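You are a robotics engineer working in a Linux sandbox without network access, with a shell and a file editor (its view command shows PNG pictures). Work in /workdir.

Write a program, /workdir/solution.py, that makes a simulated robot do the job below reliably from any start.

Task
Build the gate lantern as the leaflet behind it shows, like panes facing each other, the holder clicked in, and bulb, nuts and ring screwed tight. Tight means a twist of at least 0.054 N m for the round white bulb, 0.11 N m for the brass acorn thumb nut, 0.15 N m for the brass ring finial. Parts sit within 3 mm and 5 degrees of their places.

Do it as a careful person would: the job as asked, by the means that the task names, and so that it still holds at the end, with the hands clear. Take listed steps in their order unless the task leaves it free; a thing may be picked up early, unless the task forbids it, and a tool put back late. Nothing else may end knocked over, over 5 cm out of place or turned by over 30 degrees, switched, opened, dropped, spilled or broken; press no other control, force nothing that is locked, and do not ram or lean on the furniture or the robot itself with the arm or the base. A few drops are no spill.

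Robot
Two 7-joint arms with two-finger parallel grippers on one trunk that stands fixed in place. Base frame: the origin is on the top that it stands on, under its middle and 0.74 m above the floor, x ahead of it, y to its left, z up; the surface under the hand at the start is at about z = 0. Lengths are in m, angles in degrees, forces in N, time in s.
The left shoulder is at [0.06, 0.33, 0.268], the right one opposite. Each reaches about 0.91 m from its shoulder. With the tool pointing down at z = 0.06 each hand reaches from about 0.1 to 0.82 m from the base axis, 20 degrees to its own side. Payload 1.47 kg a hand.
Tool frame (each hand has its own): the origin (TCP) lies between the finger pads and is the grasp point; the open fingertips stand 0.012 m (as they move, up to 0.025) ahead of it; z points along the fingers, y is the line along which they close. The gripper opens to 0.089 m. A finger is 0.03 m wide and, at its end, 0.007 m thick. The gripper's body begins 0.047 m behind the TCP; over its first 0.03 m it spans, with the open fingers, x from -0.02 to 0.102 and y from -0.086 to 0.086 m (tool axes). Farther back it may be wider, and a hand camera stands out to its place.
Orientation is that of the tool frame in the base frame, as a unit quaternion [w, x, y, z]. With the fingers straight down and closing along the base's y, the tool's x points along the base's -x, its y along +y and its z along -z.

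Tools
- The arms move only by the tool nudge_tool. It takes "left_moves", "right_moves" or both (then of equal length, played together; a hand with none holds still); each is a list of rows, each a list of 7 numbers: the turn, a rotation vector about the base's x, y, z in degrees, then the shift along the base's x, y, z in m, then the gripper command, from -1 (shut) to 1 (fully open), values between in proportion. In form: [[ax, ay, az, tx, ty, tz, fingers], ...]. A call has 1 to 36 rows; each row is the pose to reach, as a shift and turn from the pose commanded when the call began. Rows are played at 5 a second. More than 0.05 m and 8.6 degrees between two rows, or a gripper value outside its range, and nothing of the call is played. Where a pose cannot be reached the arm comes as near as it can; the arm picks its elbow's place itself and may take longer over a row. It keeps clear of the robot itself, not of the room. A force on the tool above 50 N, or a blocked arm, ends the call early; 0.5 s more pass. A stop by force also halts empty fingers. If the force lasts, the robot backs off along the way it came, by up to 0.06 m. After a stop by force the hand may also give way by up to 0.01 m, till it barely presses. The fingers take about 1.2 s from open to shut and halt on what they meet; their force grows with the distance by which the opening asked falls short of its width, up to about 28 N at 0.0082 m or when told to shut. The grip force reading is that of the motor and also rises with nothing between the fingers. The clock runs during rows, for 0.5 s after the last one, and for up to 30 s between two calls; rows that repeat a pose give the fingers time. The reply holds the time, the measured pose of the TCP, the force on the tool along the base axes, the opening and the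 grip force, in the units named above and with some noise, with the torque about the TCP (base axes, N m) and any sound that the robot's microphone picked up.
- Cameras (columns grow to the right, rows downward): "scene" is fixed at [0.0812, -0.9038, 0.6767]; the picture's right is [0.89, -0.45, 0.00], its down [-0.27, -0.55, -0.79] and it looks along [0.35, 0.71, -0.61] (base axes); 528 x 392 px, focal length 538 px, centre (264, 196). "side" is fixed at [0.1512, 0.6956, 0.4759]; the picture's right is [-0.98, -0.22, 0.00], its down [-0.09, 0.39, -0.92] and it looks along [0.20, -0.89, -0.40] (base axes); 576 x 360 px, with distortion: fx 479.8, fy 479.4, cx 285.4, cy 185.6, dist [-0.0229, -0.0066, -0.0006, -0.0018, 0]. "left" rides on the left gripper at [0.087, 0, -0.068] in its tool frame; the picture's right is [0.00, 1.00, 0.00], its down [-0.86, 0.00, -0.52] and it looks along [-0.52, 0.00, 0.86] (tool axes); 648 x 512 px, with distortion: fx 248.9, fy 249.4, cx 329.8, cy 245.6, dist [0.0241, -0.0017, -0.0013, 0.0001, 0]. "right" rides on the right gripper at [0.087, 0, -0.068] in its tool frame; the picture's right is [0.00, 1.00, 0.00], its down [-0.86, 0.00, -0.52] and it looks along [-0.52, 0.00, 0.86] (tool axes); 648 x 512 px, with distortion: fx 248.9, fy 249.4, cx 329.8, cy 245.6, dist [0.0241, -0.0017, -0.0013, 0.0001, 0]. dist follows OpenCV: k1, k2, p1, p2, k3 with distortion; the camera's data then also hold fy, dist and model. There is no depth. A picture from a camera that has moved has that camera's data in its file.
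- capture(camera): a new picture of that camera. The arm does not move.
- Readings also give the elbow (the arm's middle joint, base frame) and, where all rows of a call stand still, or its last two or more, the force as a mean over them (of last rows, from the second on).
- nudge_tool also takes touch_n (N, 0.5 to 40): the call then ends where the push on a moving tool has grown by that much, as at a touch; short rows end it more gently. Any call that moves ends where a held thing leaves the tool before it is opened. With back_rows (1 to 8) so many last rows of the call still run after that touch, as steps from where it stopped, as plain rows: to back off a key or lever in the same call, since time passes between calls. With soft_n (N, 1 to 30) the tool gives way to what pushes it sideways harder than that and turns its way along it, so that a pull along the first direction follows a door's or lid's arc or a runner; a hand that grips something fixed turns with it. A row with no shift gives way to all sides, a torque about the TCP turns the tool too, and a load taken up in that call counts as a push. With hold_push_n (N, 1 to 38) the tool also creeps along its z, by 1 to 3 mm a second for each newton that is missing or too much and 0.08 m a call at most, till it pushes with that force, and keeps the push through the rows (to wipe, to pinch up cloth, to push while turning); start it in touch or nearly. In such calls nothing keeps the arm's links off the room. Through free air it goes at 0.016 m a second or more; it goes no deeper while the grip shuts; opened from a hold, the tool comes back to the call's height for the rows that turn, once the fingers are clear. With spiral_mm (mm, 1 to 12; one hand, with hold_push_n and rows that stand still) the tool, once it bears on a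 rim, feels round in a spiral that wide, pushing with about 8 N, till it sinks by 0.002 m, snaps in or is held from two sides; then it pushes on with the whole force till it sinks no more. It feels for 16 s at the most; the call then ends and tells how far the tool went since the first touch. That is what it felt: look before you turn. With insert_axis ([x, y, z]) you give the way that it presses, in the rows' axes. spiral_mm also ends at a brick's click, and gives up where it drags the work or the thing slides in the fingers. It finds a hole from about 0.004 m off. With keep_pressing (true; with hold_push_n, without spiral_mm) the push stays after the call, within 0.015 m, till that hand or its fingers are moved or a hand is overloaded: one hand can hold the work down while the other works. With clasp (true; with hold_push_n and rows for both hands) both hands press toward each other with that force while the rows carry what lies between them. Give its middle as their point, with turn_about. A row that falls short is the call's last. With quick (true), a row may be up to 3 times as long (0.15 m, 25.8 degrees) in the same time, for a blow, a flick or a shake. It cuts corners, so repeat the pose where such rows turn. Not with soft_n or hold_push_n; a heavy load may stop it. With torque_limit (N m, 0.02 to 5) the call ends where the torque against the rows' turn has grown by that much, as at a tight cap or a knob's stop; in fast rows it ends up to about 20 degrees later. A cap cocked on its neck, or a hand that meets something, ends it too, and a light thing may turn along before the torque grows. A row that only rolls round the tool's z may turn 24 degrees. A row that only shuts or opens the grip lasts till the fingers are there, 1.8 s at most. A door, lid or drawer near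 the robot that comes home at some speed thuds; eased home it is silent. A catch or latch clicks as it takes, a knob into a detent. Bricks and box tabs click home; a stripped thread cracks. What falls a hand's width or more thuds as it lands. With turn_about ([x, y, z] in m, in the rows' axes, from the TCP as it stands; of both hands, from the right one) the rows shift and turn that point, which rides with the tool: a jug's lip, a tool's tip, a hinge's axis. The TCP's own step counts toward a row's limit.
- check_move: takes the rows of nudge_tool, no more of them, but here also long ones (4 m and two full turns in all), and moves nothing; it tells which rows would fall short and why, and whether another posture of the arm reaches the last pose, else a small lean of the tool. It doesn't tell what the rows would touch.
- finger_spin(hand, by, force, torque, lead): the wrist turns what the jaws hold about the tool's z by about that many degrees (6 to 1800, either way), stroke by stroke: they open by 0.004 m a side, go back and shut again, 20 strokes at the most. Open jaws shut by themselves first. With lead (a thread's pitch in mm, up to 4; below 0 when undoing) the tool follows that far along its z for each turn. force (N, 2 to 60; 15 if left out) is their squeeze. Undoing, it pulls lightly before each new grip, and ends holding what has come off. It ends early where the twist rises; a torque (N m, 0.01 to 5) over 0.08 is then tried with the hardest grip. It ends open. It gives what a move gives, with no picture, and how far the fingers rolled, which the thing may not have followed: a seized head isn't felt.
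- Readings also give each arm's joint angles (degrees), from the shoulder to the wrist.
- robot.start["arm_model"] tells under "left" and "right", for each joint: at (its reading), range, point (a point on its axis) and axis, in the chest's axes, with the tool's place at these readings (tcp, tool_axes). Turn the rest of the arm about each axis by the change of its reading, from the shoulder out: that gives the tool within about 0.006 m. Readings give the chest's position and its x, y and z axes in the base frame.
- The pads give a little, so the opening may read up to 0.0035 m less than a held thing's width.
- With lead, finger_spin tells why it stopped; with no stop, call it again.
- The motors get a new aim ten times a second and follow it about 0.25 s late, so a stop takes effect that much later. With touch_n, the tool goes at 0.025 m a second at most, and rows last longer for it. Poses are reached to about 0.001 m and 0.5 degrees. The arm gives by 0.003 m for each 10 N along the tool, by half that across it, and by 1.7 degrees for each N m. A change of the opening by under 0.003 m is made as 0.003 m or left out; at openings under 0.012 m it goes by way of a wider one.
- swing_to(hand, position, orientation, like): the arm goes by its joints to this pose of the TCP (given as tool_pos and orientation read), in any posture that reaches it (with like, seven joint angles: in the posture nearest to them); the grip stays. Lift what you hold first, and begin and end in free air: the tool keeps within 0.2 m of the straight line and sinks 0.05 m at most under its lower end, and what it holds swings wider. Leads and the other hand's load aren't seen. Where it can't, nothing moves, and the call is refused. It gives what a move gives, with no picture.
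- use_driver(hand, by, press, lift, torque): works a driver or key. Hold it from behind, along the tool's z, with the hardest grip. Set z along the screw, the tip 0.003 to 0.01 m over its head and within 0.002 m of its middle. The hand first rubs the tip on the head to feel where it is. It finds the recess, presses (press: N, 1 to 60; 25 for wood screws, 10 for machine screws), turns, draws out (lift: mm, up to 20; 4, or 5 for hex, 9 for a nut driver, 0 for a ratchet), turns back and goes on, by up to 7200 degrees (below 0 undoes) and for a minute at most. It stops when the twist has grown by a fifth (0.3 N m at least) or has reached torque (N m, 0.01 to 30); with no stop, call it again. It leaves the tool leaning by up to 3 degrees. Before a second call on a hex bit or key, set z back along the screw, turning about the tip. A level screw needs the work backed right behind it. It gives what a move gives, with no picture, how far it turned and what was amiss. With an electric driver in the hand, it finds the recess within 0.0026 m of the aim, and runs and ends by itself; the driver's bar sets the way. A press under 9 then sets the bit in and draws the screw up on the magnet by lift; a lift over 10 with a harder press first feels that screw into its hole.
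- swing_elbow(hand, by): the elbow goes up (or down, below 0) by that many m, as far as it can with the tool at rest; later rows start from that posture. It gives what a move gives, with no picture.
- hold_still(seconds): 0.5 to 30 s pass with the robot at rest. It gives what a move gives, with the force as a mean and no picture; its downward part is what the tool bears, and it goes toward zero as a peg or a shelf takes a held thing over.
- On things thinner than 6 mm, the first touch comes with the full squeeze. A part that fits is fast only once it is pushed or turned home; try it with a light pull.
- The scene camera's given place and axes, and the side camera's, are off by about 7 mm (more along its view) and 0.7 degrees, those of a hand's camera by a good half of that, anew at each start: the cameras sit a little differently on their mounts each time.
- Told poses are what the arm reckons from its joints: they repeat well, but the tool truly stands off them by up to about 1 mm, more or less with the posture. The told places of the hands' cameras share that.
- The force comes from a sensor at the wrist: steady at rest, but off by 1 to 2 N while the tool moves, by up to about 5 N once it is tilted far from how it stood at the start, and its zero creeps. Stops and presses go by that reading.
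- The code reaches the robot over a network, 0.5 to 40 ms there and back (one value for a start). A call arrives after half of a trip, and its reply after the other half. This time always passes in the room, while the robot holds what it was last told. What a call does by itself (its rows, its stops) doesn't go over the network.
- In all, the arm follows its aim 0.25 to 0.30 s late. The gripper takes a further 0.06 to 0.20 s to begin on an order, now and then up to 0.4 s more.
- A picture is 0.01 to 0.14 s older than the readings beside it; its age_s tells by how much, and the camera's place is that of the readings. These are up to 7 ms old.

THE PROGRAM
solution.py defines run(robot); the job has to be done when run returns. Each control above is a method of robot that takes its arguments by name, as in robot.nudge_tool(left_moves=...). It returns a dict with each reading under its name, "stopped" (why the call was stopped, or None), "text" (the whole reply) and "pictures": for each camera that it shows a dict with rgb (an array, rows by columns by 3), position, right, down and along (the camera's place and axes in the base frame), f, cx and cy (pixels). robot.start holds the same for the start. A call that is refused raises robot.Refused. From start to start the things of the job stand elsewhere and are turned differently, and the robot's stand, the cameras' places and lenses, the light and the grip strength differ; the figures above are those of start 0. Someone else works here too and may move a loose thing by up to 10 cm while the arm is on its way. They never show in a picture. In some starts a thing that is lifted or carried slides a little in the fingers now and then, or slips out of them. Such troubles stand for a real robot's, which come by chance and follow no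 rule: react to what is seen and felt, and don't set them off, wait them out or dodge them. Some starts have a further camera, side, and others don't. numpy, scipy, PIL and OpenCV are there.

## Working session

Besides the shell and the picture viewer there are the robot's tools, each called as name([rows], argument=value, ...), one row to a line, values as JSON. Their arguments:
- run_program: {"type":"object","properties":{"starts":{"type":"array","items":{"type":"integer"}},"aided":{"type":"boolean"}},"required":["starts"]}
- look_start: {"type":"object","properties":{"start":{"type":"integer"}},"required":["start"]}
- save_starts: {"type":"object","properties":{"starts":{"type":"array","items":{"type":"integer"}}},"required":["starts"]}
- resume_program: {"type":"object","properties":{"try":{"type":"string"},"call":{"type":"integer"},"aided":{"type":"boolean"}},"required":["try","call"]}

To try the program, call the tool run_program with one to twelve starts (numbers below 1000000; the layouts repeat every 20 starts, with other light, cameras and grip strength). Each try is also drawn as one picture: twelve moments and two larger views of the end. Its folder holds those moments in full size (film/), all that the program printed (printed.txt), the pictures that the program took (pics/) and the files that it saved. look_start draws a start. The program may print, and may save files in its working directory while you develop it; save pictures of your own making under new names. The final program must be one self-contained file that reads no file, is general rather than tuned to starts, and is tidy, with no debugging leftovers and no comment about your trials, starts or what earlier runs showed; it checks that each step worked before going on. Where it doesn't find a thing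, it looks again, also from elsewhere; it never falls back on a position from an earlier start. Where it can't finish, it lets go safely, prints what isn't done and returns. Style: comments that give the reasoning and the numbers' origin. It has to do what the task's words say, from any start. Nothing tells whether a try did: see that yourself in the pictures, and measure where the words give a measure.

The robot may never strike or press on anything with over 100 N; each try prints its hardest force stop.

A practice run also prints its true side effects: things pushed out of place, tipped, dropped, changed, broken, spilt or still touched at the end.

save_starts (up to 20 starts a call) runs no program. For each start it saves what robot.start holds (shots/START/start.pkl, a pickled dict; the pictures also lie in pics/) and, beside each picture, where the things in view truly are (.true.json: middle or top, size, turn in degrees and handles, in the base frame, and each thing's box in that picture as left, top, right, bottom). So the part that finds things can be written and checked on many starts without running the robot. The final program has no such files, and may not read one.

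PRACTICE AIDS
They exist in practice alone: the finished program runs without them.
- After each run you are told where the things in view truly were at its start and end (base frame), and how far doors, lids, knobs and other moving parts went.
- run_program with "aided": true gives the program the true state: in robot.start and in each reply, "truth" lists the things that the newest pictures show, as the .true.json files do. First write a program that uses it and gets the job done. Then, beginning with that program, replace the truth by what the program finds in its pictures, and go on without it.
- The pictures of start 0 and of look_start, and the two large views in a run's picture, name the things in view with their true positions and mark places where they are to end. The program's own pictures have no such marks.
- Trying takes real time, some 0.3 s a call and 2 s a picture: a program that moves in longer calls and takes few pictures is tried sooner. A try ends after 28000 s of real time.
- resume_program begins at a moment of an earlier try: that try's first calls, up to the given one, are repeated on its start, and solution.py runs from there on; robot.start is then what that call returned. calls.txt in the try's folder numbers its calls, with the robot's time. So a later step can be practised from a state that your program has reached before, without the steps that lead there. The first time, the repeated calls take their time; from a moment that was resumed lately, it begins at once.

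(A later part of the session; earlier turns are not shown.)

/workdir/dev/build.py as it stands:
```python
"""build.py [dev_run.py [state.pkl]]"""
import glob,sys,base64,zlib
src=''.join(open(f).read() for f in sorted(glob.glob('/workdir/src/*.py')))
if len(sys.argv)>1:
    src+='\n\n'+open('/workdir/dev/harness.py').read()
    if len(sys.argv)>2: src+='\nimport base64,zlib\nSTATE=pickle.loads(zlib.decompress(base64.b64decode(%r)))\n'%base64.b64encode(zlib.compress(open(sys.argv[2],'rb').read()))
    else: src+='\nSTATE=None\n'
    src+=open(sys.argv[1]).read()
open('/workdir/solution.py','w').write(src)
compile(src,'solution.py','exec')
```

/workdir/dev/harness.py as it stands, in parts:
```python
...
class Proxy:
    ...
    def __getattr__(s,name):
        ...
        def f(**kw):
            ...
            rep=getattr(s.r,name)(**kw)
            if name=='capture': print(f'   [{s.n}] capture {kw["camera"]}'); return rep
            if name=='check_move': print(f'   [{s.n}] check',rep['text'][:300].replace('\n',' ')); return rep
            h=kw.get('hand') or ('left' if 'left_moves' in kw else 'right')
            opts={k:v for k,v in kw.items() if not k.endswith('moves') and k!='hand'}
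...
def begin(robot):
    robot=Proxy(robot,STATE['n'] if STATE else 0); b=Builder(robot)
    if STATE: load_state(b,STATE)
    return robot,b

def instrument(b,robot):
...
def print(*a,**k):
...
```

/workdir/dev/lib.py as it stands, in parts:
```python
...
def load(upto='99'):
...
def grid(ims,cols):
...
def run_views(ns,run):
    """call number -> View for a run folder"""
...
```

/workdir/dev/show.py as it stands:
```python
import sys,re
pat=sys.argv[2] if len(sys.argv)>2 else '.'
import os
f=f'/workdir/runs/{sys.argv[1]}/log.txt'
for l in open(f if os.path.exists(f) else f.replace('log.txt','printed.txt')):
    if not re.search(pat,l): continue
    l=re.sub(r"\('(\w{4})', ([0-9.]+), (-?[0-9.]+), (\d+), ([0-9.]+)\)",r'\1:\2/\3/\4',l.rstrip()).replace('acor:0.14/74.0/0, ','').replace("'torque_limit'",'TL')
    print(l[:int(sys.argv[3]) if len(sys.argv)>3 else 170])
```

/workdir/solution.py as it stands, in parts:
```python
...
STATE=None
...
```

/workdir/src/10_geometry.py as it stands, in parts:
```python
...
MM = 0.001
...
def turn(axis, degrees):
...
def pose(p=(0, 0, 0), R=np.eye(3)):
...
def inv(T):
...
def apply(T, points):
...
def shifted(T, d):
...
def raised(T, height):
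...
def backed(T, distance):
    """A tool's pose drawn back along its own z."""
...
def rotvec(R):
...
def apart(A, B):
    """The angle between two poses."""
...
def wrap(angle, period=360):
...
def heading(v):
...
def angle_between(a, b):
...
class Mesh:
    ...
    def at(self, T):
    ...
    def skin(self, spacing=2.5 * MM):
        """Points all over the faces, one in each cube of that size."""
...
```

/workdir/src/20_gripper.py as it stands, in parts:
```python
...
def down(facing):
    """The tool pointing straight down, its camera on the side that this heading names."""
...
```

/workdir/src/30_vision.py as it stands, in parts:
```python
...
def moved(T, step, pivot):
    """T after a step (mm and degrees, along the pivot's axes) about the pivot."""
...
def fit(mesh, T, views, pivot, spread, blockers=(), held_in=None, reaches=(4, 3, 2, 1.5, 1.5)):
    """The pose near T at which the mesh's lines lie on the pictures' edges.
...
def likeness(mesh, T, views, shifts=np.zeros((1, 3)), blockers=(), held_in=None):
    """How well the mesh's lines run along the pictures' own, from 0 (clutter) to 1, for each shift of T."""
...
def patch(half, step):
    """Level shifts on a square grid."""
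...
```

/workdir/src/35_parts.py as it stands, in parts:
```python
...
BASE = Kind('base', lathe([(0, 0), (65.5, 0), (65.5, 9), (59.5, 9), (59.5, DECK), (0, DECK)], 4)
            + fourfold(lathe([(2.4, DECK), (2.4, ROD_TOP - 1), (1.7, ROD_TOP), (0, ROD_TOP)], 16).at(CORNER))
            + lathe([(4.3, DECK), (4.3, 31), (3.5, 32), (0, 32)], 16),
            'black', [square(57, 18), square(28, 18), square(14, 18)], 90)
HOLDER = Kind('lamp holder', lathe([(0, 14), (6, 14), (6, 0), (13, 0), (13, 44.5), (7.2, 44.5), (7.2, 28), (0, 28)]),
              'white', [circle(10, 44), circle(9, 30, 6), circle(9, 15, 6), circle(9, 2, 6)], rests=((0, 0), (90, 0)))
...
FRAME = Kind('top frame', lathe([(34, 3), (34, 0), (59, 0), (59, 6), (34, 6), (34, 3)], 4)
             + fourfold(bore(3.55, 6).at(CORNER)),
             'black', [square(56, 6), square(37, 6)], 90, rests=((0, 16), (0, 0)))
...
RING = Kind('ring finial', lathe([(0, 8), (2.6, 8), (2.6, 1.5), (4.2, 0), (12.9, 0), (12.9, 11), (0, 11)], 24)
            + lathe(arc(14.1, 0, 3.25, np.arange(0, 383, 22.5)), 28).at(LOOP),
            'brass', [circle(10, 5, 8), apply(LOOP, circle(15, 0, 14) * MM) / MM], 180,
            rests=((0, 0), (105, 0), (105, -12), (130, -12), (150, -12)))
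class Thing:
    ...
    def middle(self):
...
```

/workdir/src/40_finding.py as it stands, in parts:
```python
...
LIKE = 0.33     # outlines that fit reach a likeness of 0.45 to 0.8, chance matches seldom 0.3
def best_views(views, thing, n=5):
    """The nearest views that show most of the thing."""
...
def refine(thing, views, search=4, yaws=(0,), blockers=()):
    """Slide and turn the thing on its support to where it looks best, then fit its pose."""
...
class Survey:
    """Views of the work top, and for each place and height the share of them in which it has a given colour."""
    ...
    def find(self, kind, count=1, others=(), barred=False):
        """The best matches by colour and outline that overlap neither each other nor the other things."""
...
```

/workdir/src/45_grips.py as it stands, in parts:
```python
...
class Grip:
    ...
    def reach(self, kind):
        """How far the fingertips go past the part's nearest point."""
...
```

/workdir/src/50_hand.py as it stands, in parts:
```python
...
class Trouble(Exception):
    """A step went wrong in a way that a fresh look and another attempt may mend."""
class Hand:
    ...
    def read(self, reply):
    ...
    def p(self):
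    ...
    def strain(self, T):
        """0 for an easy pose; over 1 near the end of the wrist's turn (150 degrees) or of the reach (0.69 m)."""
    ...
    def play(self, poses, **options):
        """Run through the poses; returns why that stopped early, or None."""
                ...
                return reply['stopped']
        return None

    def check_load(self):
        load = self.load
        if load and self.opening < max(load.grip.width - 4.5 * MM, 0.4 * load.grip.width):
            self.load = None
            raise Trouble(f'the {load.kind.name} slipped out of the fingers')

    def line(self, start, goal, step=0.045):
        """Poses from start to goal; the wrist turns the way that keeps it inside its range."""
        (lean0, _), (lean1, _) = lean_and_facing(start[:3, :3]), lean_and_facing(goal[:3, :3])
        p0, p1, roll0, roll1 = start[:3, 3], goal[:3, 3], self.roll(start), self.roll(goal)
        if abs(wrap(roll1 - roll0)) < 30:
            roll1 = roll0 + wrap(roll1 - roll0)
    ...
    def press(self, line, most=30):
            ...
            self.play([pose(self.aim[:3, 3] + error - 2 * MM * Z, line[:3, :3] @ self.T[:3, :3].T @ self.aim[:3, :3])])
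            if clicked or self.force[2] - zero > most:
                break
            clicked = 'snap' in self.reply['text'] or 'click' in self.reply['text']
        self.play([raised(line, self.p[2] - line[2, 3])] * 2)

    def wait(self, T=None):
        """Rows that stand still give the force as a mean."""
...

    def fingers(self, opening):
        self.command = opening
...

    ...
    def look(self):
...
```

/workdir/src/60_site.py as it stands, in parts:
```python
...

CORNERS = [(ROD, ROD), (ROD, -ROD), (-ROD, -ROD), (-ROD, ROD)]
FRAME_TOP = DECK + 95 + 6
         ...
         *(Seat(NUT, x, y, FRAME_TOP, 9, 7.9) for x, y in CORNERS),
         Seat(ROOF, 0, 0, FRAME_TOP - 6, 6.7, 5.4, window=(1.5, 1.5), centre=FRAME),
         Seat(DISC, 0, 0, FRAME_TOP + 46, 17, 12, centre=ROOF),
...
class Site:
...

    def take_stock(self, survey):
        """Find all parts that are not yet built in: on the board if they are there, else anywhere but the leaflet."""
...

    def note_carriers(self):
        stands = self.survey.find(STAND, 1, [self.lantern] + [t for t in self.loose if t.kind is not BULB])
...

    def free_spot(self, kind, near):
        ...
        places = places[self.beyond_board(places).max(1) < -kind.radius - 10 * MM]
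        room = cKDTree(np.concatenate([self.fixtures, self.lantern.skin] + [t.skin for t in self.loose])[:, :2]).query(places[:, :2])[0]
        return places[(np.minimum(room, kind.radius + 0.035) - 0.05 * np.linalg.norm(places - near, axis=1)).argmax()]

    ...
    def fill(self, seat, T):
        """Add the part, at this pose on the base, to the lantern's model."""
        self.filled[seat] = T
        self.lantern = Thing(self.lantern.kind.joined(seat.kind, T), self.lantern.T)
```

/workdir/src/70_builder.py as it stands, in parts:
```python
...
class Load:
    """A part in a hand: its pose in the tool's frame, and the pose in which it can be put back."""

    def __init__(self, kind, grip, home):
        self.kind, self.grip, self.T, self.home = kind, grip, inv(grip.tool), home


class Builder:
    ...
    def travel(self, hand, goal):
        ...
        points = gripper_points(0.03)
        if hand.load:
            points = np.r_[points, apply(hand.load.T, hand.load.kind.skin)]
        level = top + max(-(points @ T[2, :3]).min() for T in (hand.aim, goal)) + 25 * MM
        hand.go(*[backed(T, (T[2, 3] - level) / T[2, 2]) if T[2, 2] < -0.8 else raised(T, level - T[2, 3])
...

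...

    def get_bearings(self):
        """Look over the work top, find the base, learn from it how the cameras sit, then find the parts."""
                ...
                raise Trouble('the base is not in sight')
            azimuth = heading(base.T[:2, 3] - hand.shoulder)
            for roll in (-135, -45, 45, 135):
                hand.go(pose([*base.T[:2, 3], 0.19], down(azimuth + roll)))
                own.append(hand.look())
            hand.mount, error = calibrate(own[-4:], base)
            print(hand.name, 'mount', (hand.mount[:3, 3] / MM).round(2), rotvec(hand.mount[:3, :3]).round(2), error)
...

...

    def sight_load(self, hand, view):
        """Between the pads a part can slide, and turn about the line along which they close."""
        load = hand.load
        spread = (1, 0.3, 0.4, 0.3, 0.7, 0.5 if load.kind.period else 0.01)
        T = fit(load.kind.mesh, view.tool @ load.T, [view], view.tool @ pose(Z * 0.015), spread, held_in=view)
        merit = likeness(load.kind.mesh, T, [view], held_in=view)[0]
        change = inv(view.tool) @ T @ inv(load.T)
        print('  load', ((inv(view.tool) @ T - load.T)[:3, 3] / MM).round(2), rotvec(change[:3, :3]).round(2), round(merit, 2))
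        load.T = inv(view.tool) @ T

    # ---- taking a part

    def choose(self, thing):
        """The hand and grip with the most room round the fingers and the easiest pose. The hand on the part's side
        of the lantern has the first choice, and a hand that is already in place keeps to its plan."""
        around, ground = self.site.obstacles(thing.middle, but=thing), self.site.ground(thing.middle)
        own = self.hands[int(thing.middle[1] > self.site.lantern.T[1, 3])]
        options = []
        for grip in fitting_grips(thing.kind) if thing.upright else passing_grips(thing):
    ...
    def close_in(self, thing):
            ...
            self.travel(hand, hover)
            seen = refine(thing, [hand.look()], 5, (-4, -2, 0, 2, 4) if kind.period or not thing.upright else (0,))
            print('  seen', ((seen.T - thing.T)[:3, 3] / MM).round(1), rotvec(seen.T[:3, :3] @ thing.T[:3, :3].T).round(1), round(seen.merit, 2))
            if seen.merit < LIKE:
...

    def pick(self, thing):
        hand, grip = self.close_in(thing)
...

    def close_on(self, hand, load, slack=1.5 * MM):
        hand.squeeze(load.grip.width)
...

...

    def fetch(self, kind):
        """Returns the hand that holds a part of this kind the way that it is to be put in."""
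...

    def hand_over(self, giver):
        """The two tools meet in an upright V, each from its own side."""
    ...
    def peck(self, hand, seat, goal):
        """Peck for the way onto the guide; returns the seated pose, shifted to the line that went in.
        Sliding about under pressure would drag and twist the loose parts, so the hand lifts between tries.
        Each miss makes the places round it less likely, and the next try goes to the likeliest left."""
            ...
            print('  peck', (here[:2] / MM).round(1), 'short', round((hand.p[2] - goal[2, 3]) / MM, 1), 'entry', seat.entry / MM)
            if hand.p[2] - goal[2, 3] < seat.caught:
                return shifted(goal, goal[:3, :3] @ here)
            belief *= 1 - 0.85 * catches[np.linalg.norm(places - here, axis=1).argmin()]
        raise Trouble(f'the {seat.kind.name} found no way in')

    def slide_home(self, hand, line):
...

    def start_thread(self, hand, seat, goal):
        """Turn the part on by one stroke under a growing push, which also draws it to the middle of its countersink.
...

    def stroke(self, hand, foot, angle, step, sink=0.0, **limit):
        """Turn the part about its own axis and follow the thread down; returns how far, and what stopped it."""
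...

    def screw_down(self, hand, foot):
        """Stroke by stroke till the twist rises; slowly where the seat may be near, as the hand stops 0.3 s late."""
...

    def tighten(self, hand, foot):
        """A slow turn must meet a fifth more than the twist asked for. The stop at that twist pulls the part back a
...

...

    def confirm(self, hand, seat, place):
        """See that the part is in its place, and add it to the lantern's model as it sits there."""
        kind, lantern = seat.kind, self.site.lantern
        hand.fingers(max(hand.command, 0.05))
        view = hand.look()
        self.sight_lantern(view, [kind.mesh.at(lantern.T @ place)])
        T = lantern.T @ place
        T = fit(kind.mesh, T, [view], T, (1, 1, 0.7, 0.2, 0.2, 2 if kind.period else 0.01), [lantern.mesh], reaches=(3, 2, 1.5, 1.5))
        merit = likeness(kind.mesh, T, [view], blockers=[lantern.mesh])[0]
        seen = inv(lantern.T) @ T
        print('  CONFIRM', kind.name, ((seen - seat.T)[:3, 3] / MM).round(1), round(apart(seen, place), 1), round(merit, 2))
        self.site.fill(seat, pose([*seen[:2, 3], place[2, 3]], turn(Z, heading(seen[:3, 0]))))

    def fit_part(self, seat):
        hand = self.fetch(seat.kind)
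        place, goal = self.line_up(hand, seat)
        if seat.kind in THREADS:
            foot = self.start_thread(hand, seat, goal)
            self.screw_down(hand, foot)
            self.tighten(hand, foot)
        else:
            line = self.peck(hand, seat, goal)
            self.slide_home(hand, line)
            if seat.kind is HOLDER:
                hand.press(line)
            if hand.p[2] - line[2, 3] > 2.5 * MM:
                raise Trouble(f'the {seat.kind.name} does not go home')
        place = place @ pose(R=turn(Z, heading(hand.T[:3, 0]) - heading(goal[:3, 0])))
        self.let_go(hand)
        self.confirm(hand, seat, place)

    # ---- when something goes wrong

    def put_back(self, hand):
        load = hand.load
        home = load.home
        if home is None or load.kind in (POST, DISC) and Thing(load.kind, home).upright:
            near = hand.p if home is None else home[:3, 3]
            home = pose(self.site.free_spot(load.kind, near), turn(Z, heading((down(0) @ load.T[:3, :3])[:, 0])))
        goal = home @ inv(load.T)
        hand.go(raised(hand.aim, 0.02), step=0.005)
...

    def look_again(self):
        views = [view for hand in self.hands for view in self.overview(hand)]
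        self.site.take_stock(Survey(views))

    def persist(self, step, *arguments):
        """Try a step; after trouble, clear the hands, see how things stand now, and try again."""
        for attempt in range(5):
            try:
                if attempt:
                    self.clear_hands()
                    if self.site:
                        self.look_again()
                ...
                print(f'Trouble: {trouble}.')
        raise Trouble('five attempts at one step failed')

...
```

```bash
cd /workdir/dev; cat > t22.py <<'EOF'
from lib import *
import sys,re,time
ns=load(); globals().update(ns)
KINDS={k.name:k for k in ns.values() if isinstance(k,Kind)}
def sight(kind,T0,view):
    pads=view.tool@pose(Z*0.015)
    spread = (1, 0.3, 0.4, 0.3, 0.7, 0.5 if kind.period else 0.01)
    shifts=patch(8,1)[:,[0,2,1]]@view.tool[:3,:3].T
    best=[]
    for pitch in range(-10,11,2):
        T=moved(view.tool@T0,np.r_[0,0,0,0,pitch,0],pads)
        s=likeness(kind.mesh,T,[view],shifts,held_in=view)
        best.append((s.max(),pitch,shifted(T,shifts[s.argmax()])))
    best.sort(key=lambda b:-b[0])
    out=[]
    for T in [view.tool@T0]+[b[2] for b in best[:3]]:
        T=fit(kind.mesh,T,[view],pads,spread,held_in=view)
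        out.append((likeness(kind.mesh,T,[view],held_in=view)[0],inv(view.tool)@T))
    return out
run=sys.argv[1]
V=run_views(ns,run)
for n,v in V.items():
    if not v.load: continue
    kind=KINDS[v.load[0]]; T0=v.load[1]
    t=time.time(); out=sight(kind,T0,v); t=time.time()-t
    def d(T,T0=T0):
        c=T@inv(T0); p=apply(c,Z*0.015)-Z*0.015
        return f'({p[0]/MM:4.1f},{p[2]/MM:4.1f},{rotvec(c[:3,:3])[1]:4.1f})'
    b=max(out[1:],key=lambda o:o[0])
    s=f'{n} {kind.name[:6]:6s} {out[0][0]:.2f}{d(out[0][1])} wide {b[0]:.2f}{d(b[1])} |'
    for st in ([0,0,-4,0,0,0],[3,0,-2,0,5,0]):
        o=sight(kind,moved(T0,np.array(st,float),pose(Z*0.015)),v); b=max(o[1:],key=lambda o:o[0])
        s+=f' {o[0][0]:.2f}{d(o[0][1])} {b[0]:.2f}{d(b[1])} |'
    print(s,f'{t:.1f}s')
EOF
python t22.py 027_start10 2>&1 | tail -32
```

```text
52 lamp h 0.73(-0.5, 0.0, 0.6) wide 0.73(-0.6, 0.1, 0.6) | 0.53( 0.7,-4.1, 1.0) 0.73(-1.2, 0.4,-3.0) | 0.56( 2.5,-2.3, 3.0) 0.74(-1.2, 0.6,-2.6) | 0.3s
63 lamp h 0.60(-0.4,-0.3,-0.9) wide 0.60(-1.3, 0.5,-0.5) | 0.48( 0.9,-3.6, 0.8) 0.60(-0.5,-0.3,-0.9) | 0.48( 2.3,-1.6, 4.0) 0.61(-0.6,-0.1,-0.7) | 0.2s
87 reflec 0.76(-0.3, 0.0,-0.7) wide 0.76(-1.1, 1.0,-0.4) | 0.51( 0.2,-3.9, 1.6) 0.76(-0.6, 0.4,-1.0) | 0.50( 2.7,-2.0, 4.5) 0.75(-0.4, 0.2,-0.8) | 0.3s
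89 reflec 0.76(-0.0, 0.0,-0.2) wide 0.76(-0.4, 0.4, 0.1) | 0.51( 0.4,-3.9, 1.8) 0.76(-0.4, 0.4, 0.1) | 0.52( 2.5,-2.0, 3.7) 0.76(-0.4, 0.5,-0.0) | 0.3s
104 bulb   0.55( 0.1, 0.2,-0.7) wide 0.56( 1.3,-0.8,-1.8) | 0.33( 1.3,-4.1, 0.6) 0.55(-0.7, 1.0,-0.5) | 0.34( 2.2,-1.6, 5.1) 0.55( 0.8,-0.4,-1.3) | 0.2s
135 post   0.55( 0.6, 0.2,-0.1) wide 0.57(-3.2, 3.0,-2.8) | 0.44(-0.1,-4.2, 1.8) 0.56(-3.7, 3.9, 1.6) | 0.46( 3.5,-1.8, 3.6) 0.56(-4.7, 4.3,-2.5) | 0.3s
150 post   0.57(-0.4, 0.0,-0.0) wide 0.58(-4.5, 3.1,-3.2) | 0.46( 0.2,-4.1, 1.0) 0.57(-3.2, 2.1,-2.9) | 0.49( 2.5,-2.0, 3.8) 0.58(-4.0, 3.0, 1.3) | 0.3s
165 post   0.56(-0.4,-0.0,-0.0) wide 0.57(-1.3, 0.8, 0.3) | 0.43( 0.3,-4.1, 1.0) 0.57(-2.4, 1.8, 0.7) | 0.48( 2.5,-2.0, 3.6) 0.56(-0.7, 0.2, 0.0) | 0.3s
180 post   0.62( 0.2, 0.4, 0.1) wide 0.63(-1.5, 1.9, 0.6) | 0.47( 0.1,-4.2, 1.7) 0.63(-1.5, 1.9, 0.6) | 0.56( 3.6,-1.9, 3.6) 0.63(-2.6, 2.9, 1.0) | 0.3s
195 amber  0.77(-1.0, 0.4,-0.3) wide 0.77( 0.1, 0.9,-1.9) | 0.72(-0.1,-3.4,-0.1) 0.76( 2.8, 0.2,-3.8) | 0.68( 2.1,-2.0, 4.6) 0.78(-1.6, 1.2,-0.5) | 0.2s
197 amber  0.74( 0.0, 0.0, 0.3) wide 0.78(-0.8, 3.0,-4.0) | 0.73( 1.0,-3.8, 0.4) 0.78(-3.2, 3.2,-1.8) | 0.69( 3.9,-1.9, 5.1) 0.77( 0.6, 2.6,-4.9) | 0.2s
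212 amber  0.76(-0.0, 0.1,-0.1) wide 0.76(-1.0, 2.0, 0.2) | 0.74( 0.6,-4.0, 0.3) 0.76(-1.5, 3.0, 0.4) | 0.64( 2.2,-2.0, 4.6) 0.76(-0.6, 0.9,-0.2) | 0.2s
231 opal p 0.81(-0.2, 0.0,-0.4) wide 0.83(-5.2, 5.0,-3.7) | 0.74( 0.4,-4.0, 0.1) 0.82(-1.7, 3.0, 0.1) | 0.72( 4.3,-1.9, 4.7) 0.84(-3.4, 6.1, 0.7) | 0.2s
246 opal p 0.81(-0.1, 0.3,-0.2) wide 0.80(-1.9, 2.1,-1.3) | 0.77( 0.6,-4.0, 0.2) 0.81(-1.6, 3.0, 0.2) | 0.71( 3.3,-1.9, 4.2) 0.82(-3.2, 6.2, 0.8) | 0.2s
262 top fr 0.79( 0.1, 0.2,-0.3) wide 0.79( 0.1, 0.2,-0.2) | 0.33(-0.1,-4.3,-0.2) 0.79(-0.1, 0.6,-0.3) | 0.34( 3.2,-2.2, 4.9) 0.79( 0.0, 0.3,-0.2) | 0.5s
307 nut    0.70(-1.0,-0.2,-0.1) wide 0.72(-1.0, 0.9,-9.7) | 0.39( 0.6,-3.8, 0.0) 0.72(-1.4, 0.9,-7.8) | 0.56( 2.8,-2.1, 5.1) 0.69(-5.0, 2.8, 6.9) | 0.2s
309 nut    0.64( 0.1,-0.0, 0.0) wide 0.67(-3.8, 2.9, 8.0) | 0.34( 1.5,-3.6,-0.0) 0.67(-2.5, 1.9, 6.0) | 0.59( 1.7,-2.1, 5.0) 0.68(-3.9, 2.3,14.8) | 0.2s
354 nut    0.69(-0.9,-0.1, 0.0) wide 0.76(-5.3, 3.8, 0.1) | 0.41( 0.6,-3.8, 0.0) 0.75(-2.5, 2.0,-9.9) | 0.59( 2.2,-2.2, 5.1) 0.74(-4.6, 3.4,-2.9) | 0.2s
356 nut    0.68( 0.2,-0.0, 0.1) wide 0.73(-5.1, 3.9, 8.0) | 0.20(-0.2,-3.9, 0.0) 0.72(-4.5, 3.1,10.0) | 0.58( 1.8,-2.1, 4.9) 0.73(-4.7, 3.4,12.9) | 0.2s
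401 nut    0.71( 0.2,-0.0, 0.0) wide 0.70( 2.8,-2.0,-7.8) | 0.23( 0.5,-3.8, 0.1) 0.71( 1.6,-1.0,-5.9) | 0.71( 1.8,-2.0, 4.9) 0.72(-0.2,-0.0, 4.9) | 0.2s
403 nut    0.63(-0.1,-0.1, 0.0) wide 0.64( 0.1,-0.1,-2.0) | 0.22( 0.6,-3.7, 0.0) 0.64(-1.0, 0.0, 7.9) | 0.60( 1.6,-2.1, 4.9) 0.63(-0.6,-0.0, 5.0) | 0.2s
448 nut    0.61( 0.2, 0.0,-0.1) wide 0.65(-1.2, 1.9,-7.8) | 0.25( 0.8,-3.7, 0.0) 0.62(-1.5, 2.0,-7.9) | 0.56( 1.9,-2.0, 5.0) 0.62(-0.7, 1.4,-4.9) | 0.2s
493 roof   0.64( 0.0,-0.3,-0.2) wide 0.64( 0.0,-0.3,-0.2) | 0.42( 1.3,-4.2,-0.8) 0.64( 0.0,-0.3,-0.2) | 0.33( 2.1,-2.0, 5.4) 0.64( 0.8,-0.8, 0.5) | 0.4s
532 roof   0.63( 0.2, 0.2, 0.2) wide 0.64(-0.4, 0.8, 1.1) | 0.37( 0.9,-4.1,-0.9) 0.64(-0.8, 0.9,-0.1) | 0.26( 2.4,-1.7, 5.1) 0.63(-0.3, 0.9, 0.7) | 0.4s
547 rain d 0.68(-0.1,-0.2,-0.8) wide 0.70(-0.8, 0.7,-1.3) | 0.12( 0.0,-4.1,-0.1) 0.70(-1.0, 0.9,-1.7) | 0.46( 2.6,-2.2, 4.2) 0.70(-1.0, 0.8,-1.3) | 0.3s
562 ring f 0.62(-1.7,-0.3, 0.9) wide 0.64(-2.8, 0.6,-1.0) | 0.54( 0.8,-4.2, 1.1) 0.63(-1.2,-1.1, 0.7) | 0.25( 3.2,-1.8, 4.9) 0.63(-2.7, 0.1, 1.3) | 0.2s
573 ring f 0.64(-0.5, 0.4, 0.4) wide 0.66(-3.9, 3.7, 3.6) | 0.54( 1.1,-3.8, 0.2) 0.68(-1.8, 1.8, 0.9) | 0.35( 2.7,-2.2, 5.1) 0.67(-2.8, 2.9, 1.6) | 0.2s
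```

```bash
cd /workdir; cp -r src dev/src_027; python - <<'EOF'
import re
def sub(f,a,b,n=1):
    s=open(f).read(); assert s.count(a)>=1,(f,a); open(f,'w').write(s.replace(a,b) if n==0 else s.replace(a,b,n))
def between(f,a,b,new):
    s=open(f).read(); i=s.index(a); j=s.index(b,i); open(f,'w').write(s[:i]+new+s[j:])
B='src/70_builder.py'
sub(B,"""    \"\"\"A part in a hand: its pose in the tool's frame, and the pose in which it can be put back.\"\"\"
""","""    \"\"\"A part in a hand: its pose in the tool's frame, and the pose in which it can be put back.
    Once it is on its guide, it is safer let go of than pulled off.\"\"\"
""")
sub(B,"inv(grip.tool), home\n","inv(grip.tool), home\n        self.on_guide = False\n")
sub(B,"""            azimuth = heading(base.T[:2, 3] - hand.shoulder)
            for roll in (-135, -45, 45, 135):
                hand.go(pose([*base.T[:2, 3], 0.19], down(azimuth + roll)))
                own.append(hand.look())
""","""            own += self.look_round(hand, base)
""")
sub(B,"""    def get_bearings(self):""","""    def look_round(self, hand, lantern):
        \"\"\"Pictures of the lantern from four sides.\"\"\"
        centre, views = np.r_[lantern.T[:2, 3], lantern.skin[:, 2].max() + 0.05], []
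        for roll in (-135, -45, 45, 135):
            self.travel(hand, pose(centre, down(heading(centre[:2] - hand.shoulder) + roll)))
            views.append(hand.look())
        return views

    def get_bearings(self):""")
between(B,"    def sight_load(","    # ---- taking a part","""    def sight_load(self, hand, view):
        \"\"\"Between the pads a part can slide, and turn about the line along which they close. One picture tells little
        along its line of sight, so a slide is looked for only along the fingers, and must fit clearly better.\"\"\"
        load, pads = hand.load, view.tool @ pose(Z * 0.015)
        mesh, spread = load.kind.mesh, (1, 0.3, 0.4, 0.3, 0.7, 0.5 if load.kind.period else 0.01)
        slides = np.outer(np.arange(-4, 13) * MM, pads[:3, 2])
        pitches = np.arange(-12, 13, 2)
        turned = [moved(view.tool @ load.T, np.r_[0, 0, 0, 0, pitch, 0], pads) for pitch in pitches]
        scores = np.array([likeness(mesh, T, [view], slides, held_in=view) for T in turned]) - 0.004 * np.abs(pitches)[:, None]
        i, j = np.unravel_index(scores.argmax(), scores.shape)
        fits = [fit(mesh, T, [view], pads, spread, held_in=view) for T in (view.tool @ load.T, shifted(turned[i], slides[j]))]
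        merits = [likeness(mesh, T, [view], held_in=view)[0] for T in fits]
        T = fits[int(merits[1] > merits[0] + 0.05)]
        change = inv(view.tool) @ T @ inv(load.T)
        print('  load', ((inv(view.tool) @ T - load.T)[:3, 3] / MM).round(2), rotvec(change[:3, :3]).round(2), np.round(merits, 2), pitches[i], j - 4)
        load.T = inv(view.tool) @ T

""")
sub(B,"""            seen = refine(thing, [hand.look()], 5, (-4, -2, 0, 2, 4) if kind.period or not thing.upright else (0,))
""","""            yaws = (-4, -2, 0, 2, 4) if kind.period or not thing.upright else (0,)
            seen = refine(thing, [hand.look()], 5, yaws, [self.site.lantern.mesh])
""")
between(B,"    def pick(self","    def close_on(","""    def take_hold(self, thing):
        hand, grip = self.close_in(thing)
        goal = thing.T @ grip.tool
        hover = backed(goal, grip.reach(thing.kind) + 10 * MM)
        hand.command = grip.opening
        self.misses.append(goal)
        hand.go(hover, hover)
        if hand.feel((goal, 5 * MM)) or np.linalg.norm(hand.p - goal[:3, 3]) > 3 * MM:
            raise Trouble(f'the fingers did not get round the {thing.kind.name}')
        self.close_on(hand, Load(thing.kind, grip, thing.T))
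        self.misses.pop()
        self.site.loose.remove(thing)
        return hand

""")
between(B,"    def fetch(self","    def hand_over(","""    def fetch(self, thing):
        \"\"\"Returns the hand that holds the part the way that it is to be put in.\"\"\"
        if thing.kind is HOLDER and not thing.upright:
            self.tell_ends(thing)
        hand = self.take_hold(thing)
        hand.go(raised(hand.aim, 0.03), step=0.008)
        return hand if thing.upright else self.hand_over(hand)

""")
sub(B,"""        \"\"\"Peck for the way onto the guide; returns the seated pose, shifted to the line that went in.
""","""        \"\"\"Peck for the way onto the guide; returns the seated pose, shifted to the line that went in, or None.
""")
sub(B,"""            if hand.p[2] - goal[2, 3] < seat.caught:
                return shifted(goal, goal[:3, :3] @ here)
""","""            if hand.p[2] - goal[2, 3] < seat.caught:
                return shifted(goal, goal[:3, :3] @ here)
            if hand.p[2] - goal[2, 3] > seat.entry + 2.5 * MM:      # too early a touch: the part has slid in the fingers
                break
""")
sub(B,"""        raise Trouble(f'the {seat.kind.name} found no way in')
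""","""        return None

    def thread_on(self, hand, seat):
        \"\"\"Get the part onto its guide; returns its place on the base and the tool's pose with it seated.\"\"\"
        for _ in range(3):
            place, goal = self.line_up(hand, seat)
            line = self.peck(hand, seat, goal)
            if line is not None:
                hand.load.on_guide = True
                return place, line
            hand.go(raised(hand.aim, 10 * MM), step=0.005)
        raise Trouble(f'the {seat.kind.name} finds no way in')
""")
between(B,"    def start_thread(","    def stroke(","")
between(B,"    def screw_down(","    def tighten(","""    def screw_down(self, hand, foot, counted):
        \"\"\"Stroke by stroke till the twist rises. The hand stops 0.3 s late, so it goes slowly where the seat may be
        near: in the last third of a turn if the turns were counted from the thread's start, else all the way.\"\"\"
        thread = THREADS[hand.load.kind]
        height = (hand.T @ hand.load.T)[2, 3] - foot[2, 3]
        left = 360 * (thread.length if counted else height) / thread.pitch
        if counted or height > thread.length - 2 * MM:
            if hand.roll(hand.T) < 0:
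                self.regrip(hand, raised(foot, height))
            # A growing push draws the part to the middle of its countersink, where the thread takes it.
            left -= self.stroke(hand, foot, 2 * STROKE, 8, sink=max(height - thread.length, 0 if counted else 1 * MM) + 1 * MM)[0]
        while left > -900:
            if hand.roll(hand.T) < 40 - STROKE:
                self.regrip(hand, raised(foot, max(left, 0) / 360 * thread.pitch))
            far = counted and left > 130
            turned, stop = self.stroke(hand, foot, left - 90 if far else 360, 16 if far else 6, torque_limit=thread.seated)
            left -= max(turned, 10)
            if stop and (left < 130 or not counted):
                print('  seated with', round(left), 'left')
                return
        raise Trouble(f'the {hand.load.kind.name} does not come to its seat')

""")
between(B,"    def confirm(","    # ---- when something goes wrong","""    def confirm(self, hand, seat, place):
        \"\"\"See that the part is in its place, and add it to the lantern's model as it sits there.\"\"\"
        kind, lantern = seat.kind, self.site.lantern
        hand.fingers(max(hand.command, 0.05))
        view = hand.look()
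        self.sight_lantern(view, [kind.mesh.at(lantern.T @ place)])
        T, heights = lantern.T @ place, np.outer(np.arange(0, 9) * MM, Z)
        T = shifted(T, heights[likeness(kind.mesh, T, [view], heights, [lantern.mesh]).argmax()])
        T = fit(kind.mesh, T, [view], T, (1, 1, 0.7, 0.2, 0.2, 2 if kind.period else 0.01), [lantern.mesh], reaches=(3, 2, 1.5, 1.5))
        thing = Thing(kind, T, likeness(kind.mesh, T, [view], blockers=[lantern.mesh])[0])
        print('  CONFIRM', kind.name, ((inv(lantern.T) @ T - seat.T)[:3, 3] / MM).round(1), round(apart(inv(lantern.T) @ T, place), 1), round(thing.merit, 2))
        if thing.merit < LIKE or self.site.height_over(seat, thing) > HOME:
            raise Trouble(f'the {kind.name} is not seen in its place')
        self.site.fill(seat, inv(lantern.T) @ T)

    def fit_part(self, seat):
        site, kind = self.site, seat.kind
        thing = site.part_for(seat)
        height = site.height_over(seat, thing)      # after trouble it may be on its guide already
        if kind not in THREADS and height < HOME:
            site.loose.remove(thing)
            return site.fill(seat, inv(site.lantern.T) @ thing.T)
        half_on = kind in THREADS and height < seat.caught
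        if half_on:
            hand = self.take_hold(thing)
            hand.load.on_guide = True
            foot = raised(thing.T, -height)
            place, line = inv(site.lantern.T) @ foot, foot @ inv(hand.load.T)
        else:
            hand = self.fetch(thing)
            place, line = self.thread_on(hand, seat)
        if kind in THREADS:
            foot = pose((line @ hand.load.T)[:3, 3])
            self.screw_down(hand, foot, counted=not half_on)
            self.tighten(hand, foot)
        else:
            self.slide_home(hand, line)
            if kind is HOLDER and not hand.press(line):
                raise Trouble('the lamp holder does not click')
        place = place @ pose(R=turn(Z, heading(hand.T[:3, 0]) - heading(line[:3, 0])))
        self.let_go(hand)
        self.confirm(hand, seat, place)

""")
sub(B,"""            if hand.load:
                self.put_back(hand)
""","""            if hand.load and hand.load.on_guide:
                self.let_go(hand)
            elif hand.load:
                self.put_back(hand)
""")
between(B,"    def look_again(","    def persist(","""    def look_again(self):
        site, close = self.site, []
        views = [view for hand in self.hands for view in self.overview(hand)]
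        site.find_lantern(Survey(views))
        hand = min(self.hands, key=lambda hand: hand.strain(pose(site.lantern.T[:3, 3], down(0))))
        self.park(self.other(hand))
        close = self.look_round(hand, site.lantern)
        site.lantern.T = refine(site.lantern, close, 3).T
        site.take_stock(Survey(views + close), site.on_guide(close))

""")
sub(B,"for attempt in range(5):","for attempt in range(7):")
sub(B,"five attempts","seven attempts")
H='src/50_hand.py'
sub(H,"""        self.play([raised(line, self.p[2] - line[2, 3])] * 2)
""","""        self.play([raised(line, self.p[2] - line[2, 3])] * 2)
        return clicked
""")
sub(H,"""            if clicked or self.force[2] - zero > most:
                break
            clicked = 'snap' in self.reply['text'] or 'click' in self.reply['text']
""","""            pushed_home, clicked = clicked, clicked or 'snap' in self.reply['text'] or 'click' in self.reply['text']
            if pushed_home or self.force[2] - zero > most:
                break
""")
between(H,"    def wait(","    def fingers(","""    def wait(self, T):
        \"\"\"Come to rest at this pose.\"\"\"
        self.play([T] * 3)

""")
S='src/60_site.py'
sub(S,"6.7, 5.4, window=(1.5, 1.5), centre=FRAME","6.7, 3, window=(1.2, 1.2), centre=FRAME")
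sub(S,"CORNERS = [","HOME = 2.2 * MM         # parts that are home are seen within 1 mm of their height; the task allows 3 mm\nCORNERS = [")
between(S,"    def take_stock(","    def note_carriers(","""    def find_lantern(self, survey):
        \"\"\"The base is loose too. It looks the same every quarter turn, so the least turn is taken.\"\"\"
        lantern = self.lantern
        for guess in [lantern] + survey.find(BASE):
            yaw = heading(lantern.T[:3, 0])
            T = pose(guess.T[:3, 3], turn(Z, yaw + wrap(heading(guess.T[:3, 0]) - yaw, 90)))
            seen = refine(Thing(lantern.kind, T), best_views(survey.views, guess), 6, (-4, -2, 0, 2, 4))
            if seen.merit > LIKE:
                lantern.T = seen.T
                return
        raise Trouble('the base is not in sight')

    def on_guide(self, views):
        \"\"\"The best match for the next part anywhere on its guide, or on top of it.\"\"\"
        seat = next(seat for seat in SEATS if seat not in self.filled)
        kind, home, blockers = seat.kind, self.lantern.T @ self.place(seat), [self.lantern.mesh]
        yaws = np.arange(0, 180, 10) if kind is RING else (-8, -4, 0, 4, 8) if kind.period else (0,)
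        heights = np.r_[np.arange(0, min(seat.entry, 20 * MM), 2 * MM), seat.entry - 1 * MM]
        tries = [raised(home, height) @ pose(R=turn(Z, yaw)) for height in heights for yaw in yaws]
        shifts = patch(8, 1)
        scores = np.array([likeness(kind.mesh, T, views, shifts, blockers) for T in tries])
        i, j = np.unravel_index(scores.argmax(), scores.shape)
        T = shifted(tries[i], shifts[j])
        T = fit(kind.mesh, T, views, T, (2, 2, 2, 2, 2, 4 if kind.period else 0.01), blockers, reaches=(3, 2, 1.5, 1.5))
        thing = Thing(kind, T, likeness(kind.mesh, T, views, blockers=blockers)[0])
        print('  on guide', kind.name, ((T - home)[:3, 3] / MM).round(1), round(apart(T, home), 1), round(thing.merit, 2))
        return [thing] if thing.merit > LIKE else []

    def take_stock(self, survey, rivals=()):
        \"\"\"Find all parts that are not yet built in: on the board if they are there, else anywhere but the leaflet.\"\"\"
        flat = np.dstack([survey.grid, np.zeros(survey.grid.shape[:2])])
        leaflet = apply(inv(self.board), flat)[..., 0] > self.half[0] + 15 * MM
        off_board = self.beyond_board(flat).max(-1)
        self.loose = []
        for kind in SEARCH_ORDER:
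            found = []
            for barred in (off_board > (50 * MM if kind is RING else 0), False):
                missing = self.wanted(kind) - len(found)
                if missing:
                    found += survey.find(kind, missing, [self.lantern] + self.loose + found, leaflet | barred)
            found += [thing for thing in rivals if thing.kind is kind]
            self.loose += sorted(found, key=lambda thing: -thing.merit)[:self.wanted(kind)]
        print('  stock', [(t.kind.name[:4], round(t.merit, 2)) for t in self.loose])

    def height_over(self, seat, thing):
        \"\"\"How far up the seat's guide the thing is; infinite if it is not on it.\"\"\"
        T = inv(self.lantern.T @ self.place(seat)) @ thing.T
        askew = max(angle_between(T[:3, 2], Z), 0 if thing.kind in THREADS or not thing.kind.period
                    else abs(wrap(heading(T[:3, 0]), thing.kind.period)))
        return T[2, 3] if np.linalg.norm(T[:2, 3]) < 2.6 * MM and askew < (8 if thing.kind in THREADS else 4) else np.inf

    def part_for(self, seat):
        \"\"\"One that is on the lantern already, else a well seen one near the robot.\"\"\"
        things = [thing for thing in self.loose if thing.kind is seat.kind]
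        if not things:
            raise Trouble(f'no {seat.kind.name} is in sight')
        return max(things, key=lambda thing: (np.linalg.norm((thing.T - self.lantern.T)[:2, 3]) < 0.08,
                                              min(thing.merit, 0.5) - 0.1 * thing.middle[0]))

""")
between(S,"        room = cKDTree(","        return places[(","""        points = np.concatenate([self.fixtures, self.lantern.skin] + [t.skin for t in self.loose])
        low, tall = (cKDTree(p[:, :2]).query(places[:, :2])[0] for p in (points, points[points[:, 2] > 0.06]))
        room = np.minimum(low, tall - 0.03)
""")
between(S,"        \"\"\"Add the part, at this pose","        self.lantern = Thing(self.lantern.kind.joined","""        \"\"\"Add the part to the lantern's model, level and home, but shifted and turned as in this pose on the base.\"\"\"
        self.filled[seat] = T = pose([*T[:2, 3], seat.T[2, 3]], turn(Z, heading(T[:3, 0])))
""")
sub(B,"        site, close = self.site, []\n","        site = self.site\n")
EOF
cat > dev/r3.py <<'EOF'
def run(robot):
    robot,b=begin(robot); instrument(b,robot)
    try:
        if not STATE: b.persist(b.get_bearings)
        for seat in SEATS:
            if seat not in b.site.filled: b.persist(b.fit_part,seat)
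        print('The lantern is built.')
    except Trouble as t: print('GIVE UP',t)
    b.clear_hands()
EOF
python - <<'EOF'
import json,glob
d=json.load(open(glob.glob('/workdir/shots/0/pics/*scene*.true.json')[0]))
print(type(d)); L=d if isinstance(d,list) else d.get('things')
for t in L[:40]: print({k:v for k,v in t.items() if k!='box'}) if 'nut' in t['name'] or 'ring' in t['name'] else print(t['name'],end='; ')
EOF
```

```text
<class 'dict'>
silver cone reflector; grooved corner post; amber pane; grooved corner post; opal pane; grooved corner post; amber pane; grooved corner post; opal pane; square top frame; copper lantern roof; black rain disc; ivory lamp holder; round white bulb; {'name': 'brass acorn thumb nut', 'centre': [0.245, -0.28, 0.021], 'size': [0.017, 0.017, 0.017], 'yaw': -90.0, 'tilt': 0, 'foot_top_z': [0.012, 0.029]}
{'name': 'brass acorn thumb nut', 'centre': [0.245, -0.335, 0.021], 'size': [0.017, 0.017, 0.017], 'yaw': -90.0, 'tilt': 0, 'foot_top_z': [0.012, 0.029]}
```

```bash
cd /workdir; python - <<'EOF'
s=open('dev/harness.py').read()
s=s.replace("""            return rep
        return f
""","""            if 'truth' in rep and BUILDER: watch(BUILDER[0],rep,h)
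            return rep
        return f
BUILDER=[]; LAST={}
KEY={'lamp holder':'holder','reflector':'reflector','bulb':'white bulb','post':'post','amber pane':'amber','opal pane':'opal','top frame':'frame','nut':'nut','roof':'roof','rain disc':'disc','ring finial':'finial'}
def watch(b,rep,h):
    hand=[x for x in b.hands if x.name==h][0]; L=hand.load
    if 'DROP' in LAST and LAST['DROP'][0]>0:
        LAST['DROP'][0]-=1; tr=[t for t in rep['truth'] if KEY[LAST['DROP'][1]] in t['name']]
        if LAST['DROP'][0]%6==0: print('    FELL',[(t['centre'],t['yaw'],t['tilt']) for t in tr])
    if not L: LAST.pop(h,None); return
    w,x,y,z=rep[h+'_orientation']; T=pose(rep[h+'_tool_pos']+hand.bias,Rotation.from_quat([x,y,z,w]).as_matrix())
    tr=[t for t in rep['truth'] if KEY[L.kind.name] in t['name']]
    if 'left the tool' in rep['text']: LAST['DROP']=[19,L.kind.name]; print('Trouble-DROP',L.kind.name,'tool',T[:3,3].round(3),'foot z',round((T@L.T)[2,3],3))
    if not tr: return
    mid=apply(T@L.T,L.kind.middle); t=min(tr,key=lambda t:np.linalg.norm(t['centre']-mid))
    if np.linalg.norm(t['centre']-mid)>0.03: return
    off=apply(inv(T),t['centre'])/MM; tilt=t['tilt']-angle_between((T@L.T)[:3,2],Z)
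    if h in LAST and LAST[h][0] is L and np.linalg.norm(off-LAST[h][1])>2.2 and not L.on_guide+(L.kind in THREADS)==2: print('Trouble-SLIDE',L.kind.name,(off-LAST[h][1]).round(1),'tilt',t['tilt'],'foot z',round((T@L.T)[2,3],3))
    LAST[h]=(L,off)
""",1)
s=s.replace("b=Builder(robot)\n","b=Builder(robot); BUILDER.append(b)\n")
open('dev/harness.py','w').write(s)
EOF
python dev/build.py dev/r3.py; python -m pyflakes solution.py 2>/dev/null | head; sed -n '/def screw_down/,/def tighten/p' src/70_builder.py
```

```text
    def screw_down(self, hand, foot, counted):
        """Stroke by stroke till the twist rises. The hand stops 0.3 s late, so it goes slowly where the seat may be
        near: in the last third of a turn if the turns were counted from the thread's start, else all the way."""
        thread = THREADS[hand.load.kind]
        height = (hand.T @ hand.load.T)[2, 3] - foot[2, 3]
        left = 360 * (thread.length if counted else height) / thread.pitch
        if counted or height > thread.length - 2 * MM:
            if hand.roll(hand.T) < 0:
                self.regrip(hand, raised(foot, height))
            # A growing push draws the part to the middle of its countersink, where the thread takes it.
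            left -= self.stroke(hand, foot, 2 * STROKE, 8, sink=max(height - thread.length, 0 if counted else 1 * MM) + 1 * MM)[0]
        while left > -900:
            if hand.roll(hand.T) < 40 - STROKE:
                self.regrip(hand, raised(foot, max(left, 0) / 360 * thread.pitch))
            far = counted and left > 130
            turned, stop = self.stroke(hand, foot, left - 90 if far else 360, 16 if far else 6, torque_limit=thread.seated)
            left -= max(turned, 10)
            if stop and (left < 130 or not counted):
                print('  seated with', round(left), 'left')
                return
        raise Trouble(f'the {hand.load.kind.name} does not come to its seat')

    def tighten(self, hand, foot):
```

```bash
cd /workdir; ls runs/027_start16/ | grep state_11; cat > dev/r4.py <<'EOF'
def run(robot):
    robot,b=begin(robot); instrument(b,robot)
    try:
        b.look_again()
        for seat in [s for s in SEATS if s not in b.site.filled][:2]: b.persist(b.fit_part,seat)
        print('The steps are done.')
    except Trouble as t: print('GIVE UP',t)
EOF
```

```text
state_11_342.pkl
state_11_374.pkl
state_11_398.pkl
state_11_422.pkl
state_11_446.pkl
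```

```bash
cd /workdir; python dev/build.py dev/r4.py runs/027_start16/state_11_374.pkl
```

```text
(no output)
```

resume_program(try="027_start16", call=374, aided=true)

```text
start 16: the program ran to its end; ended at 934 s after 94 calls; force stops 0; side effects: none; picture: runs/028_start16/film.png
truly, at the start (base frame, m): silver cone reflector middle [0.335, 0.08, 0.032], turned -90.0 degrees; grooved corner post middle [0.255, 0.155, 0.06], turned -90.0 degrees; amber pane middle [0.255, 0.245, 0.056], turned -90.0 degrees; grooved corner post middle [0.325, 0.155, 0.06], turned -90.0 degrees; opal pane middle [0.325, 0.245, 0.056], turned -90.0 degrees; grooved corner post middle [0.395, 0.155, 0.06], turned -90.0 degrees; amber pane middle [0.395, 0.245, 0.056], turned -90.0 degrees; grooved corner post middle [0.465, 0.155, 0.06], turned -90.0 degrees; opal pane middle [0.465, 0.245, 0.056], turned -90.0 degrees; square top frame middle [0.345, -0.22, 0.031], turned -90.0 degrees; copper lantern roof middle [0.474, -0.25, 0.047], turned 95.0 degrees; black rain disc middle [0.34, -0.345, 0.027], turned -90.0 degrees; ivory lamp holder middle [0.266, 0.075, 0.025], turned 86.0 degrees; round white bulb middle [0.415, 0.075, 0.049], turned -90.0 degrees; brass acorn thumb nut middle [0.245, -0.18, 0.021], turned -90.0 degrees; brass acorn thumb nut middle [0.245, -0.235, 0.021], turned -90.0 degrees
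truly, at the end (base frame, m): silver cone reflector middle [0.35, -0.055, 0.05], turned -150.0 degrees; grooved corner post middle [0.396, -0.009, 0.077], turned -179.0 degrees; amber pane middle [0.35, -0.009, 0.08], turned 0.0 degrees; grooved corner post middle [0.395, -0.101, 0.078], turned -90.0 degrees; opal pane middle [0.395, -0.055, 0.08], turned -90.0 degrees; grooved corner post middle [0.304, -0.101, 0.078], turned 179.0 degrees; amber pane middle [0.349, -0.102, 0.08], turned 0.0 degrees; grooved corner post middle [0.304, -0.009, 0.078], turned -177.0 degrees; opal pane middle [0.305, -0.056, 0.08], turned -90.0 degrees; square top frame middle [0.351, -0.055, 0.128], turned 0.0 degrees; copper lantern roof middle [0.474, -0.25, 0.047], turned 95.0 degrees; black rain disc middle [0.34, -0.345, 0.027], turned -90.0 degrees; ivory lamp holder middle [0.35, -0.055, 0.053], turned 103.0 degrees; round white bulb middle [0.35, -0.055, 0.095], turned 54.0 degrees; brass acorn thumb nut middle [0.245, -0.18, 0.021], turned -90.0 degrees; brass acorn thumb nut middle [0.245, -0.235, 0.021], turned -90.0 degrees
The steps are done.
```

```bash
cd /workdir; python dev/show.py 028_start16 "^[^ ]|^  [a-zA-Z]" 200 | grep -v stroke | head -40
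```

```text
  on guide top frame [-0.3  5.8 15.2] 0.1 0.75
  stock [('top ', np.float64(0.75)), ('roof', np.float64(0.6)), ('rain', np.float64(0.64)), ('ring', np.float64(0.56)), ('nut', np.float64(0.75)), ('nut', np.float64(0.67)), ('nut', np.float64(0.67)),
STATE 11_405 at call 405
== SEAT 11 top frame
  grip left 6.0 3.0 -32 12 [-46.5   0.   26.1] [-0.  0. -1.] [-0. -1.  0.]
  seen [ 1.  -1.8  0. ] [-0.  -0.  -0.5] 0.76
  grip left 6.0 3.0 -33 12 [-46.5   0.   26.1] [-0.  0. -1.] [-0. -1.  0.]
  place score 5.9
  load [-0.17  0.07 -0.37] [0.   0.19 0.11] [0.78 0.78] 0 0
  lantern [350.79 -55.76  12.04] [-0.   -0.01 -0.02] 0.59
  load [-0.01  0.01 -0.03] [-0.04 -0.03  0.02] [0.74 0.74] 0 0
  lantern [350.87 -55.91  12.34] [-0.   -0.02 -0.18] 0.56
  peck [-0.2 -0.1] short 7.8 entry 15.0
  short -0.1 [0.3 0.7 0.3] [-0.17  0.08  0.  ] [ 0.8  0.1 -0.1]
  lantern [350.85 -55.76  12.26] [-0.    0.02 -0.32] 0.51
  CONFIRM top frame [ 0.6  0.1 -0.5] 0.1 0.74
STATE 12_423 at call 423
== SEAT 12 nut
  grip right 6.0 2.5 3 12 [ 0.   0.  27.5] [ 0. -0. -1.] [0.97 0.26 0.  ]
  seen [0.  0.4 0. ] [-0. -0. -0.] 0.47
  grip right 6.0 2.5 3 12 [ 0.   0.  27.5] [ 0. -0. -1.] [0.97 0.26 0.  ]
  place score -1195.4
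  load [-0.04  0.38 -0.05] [-0.07  0.   -0.  ] [0.75 0.75] 0 0
  lantern [349.66 -54.32  11.97] [-0.01  0.01 -0.03] 0.78
  load [ 0.15 -0.05 -0.06] [0.03 0.02 0.  ] [0.75 0.75] 0 0
  lantern [349.69 -54.42  12.21] [-0.01  0.01  0.05] 0.78
  peck [0.1 0.5] short 6.9 entry 9.0
  seated with -37 left
  lantern [349.71 -54.21  12.28] [0.   0.01 0.01] 0.65
  CONFIRM nut [0.  0.2 0.9] 0.0 0.75
The steps are done.
```

```bash
cd /workdir; sed -i "s/round(t.merit, 2)) for t in self.loose/float(round(t.merit, 2))) for t in self.loose/" src/60_site.py; python dev/build.py dev/r3.py
```

```text
(no output)
```

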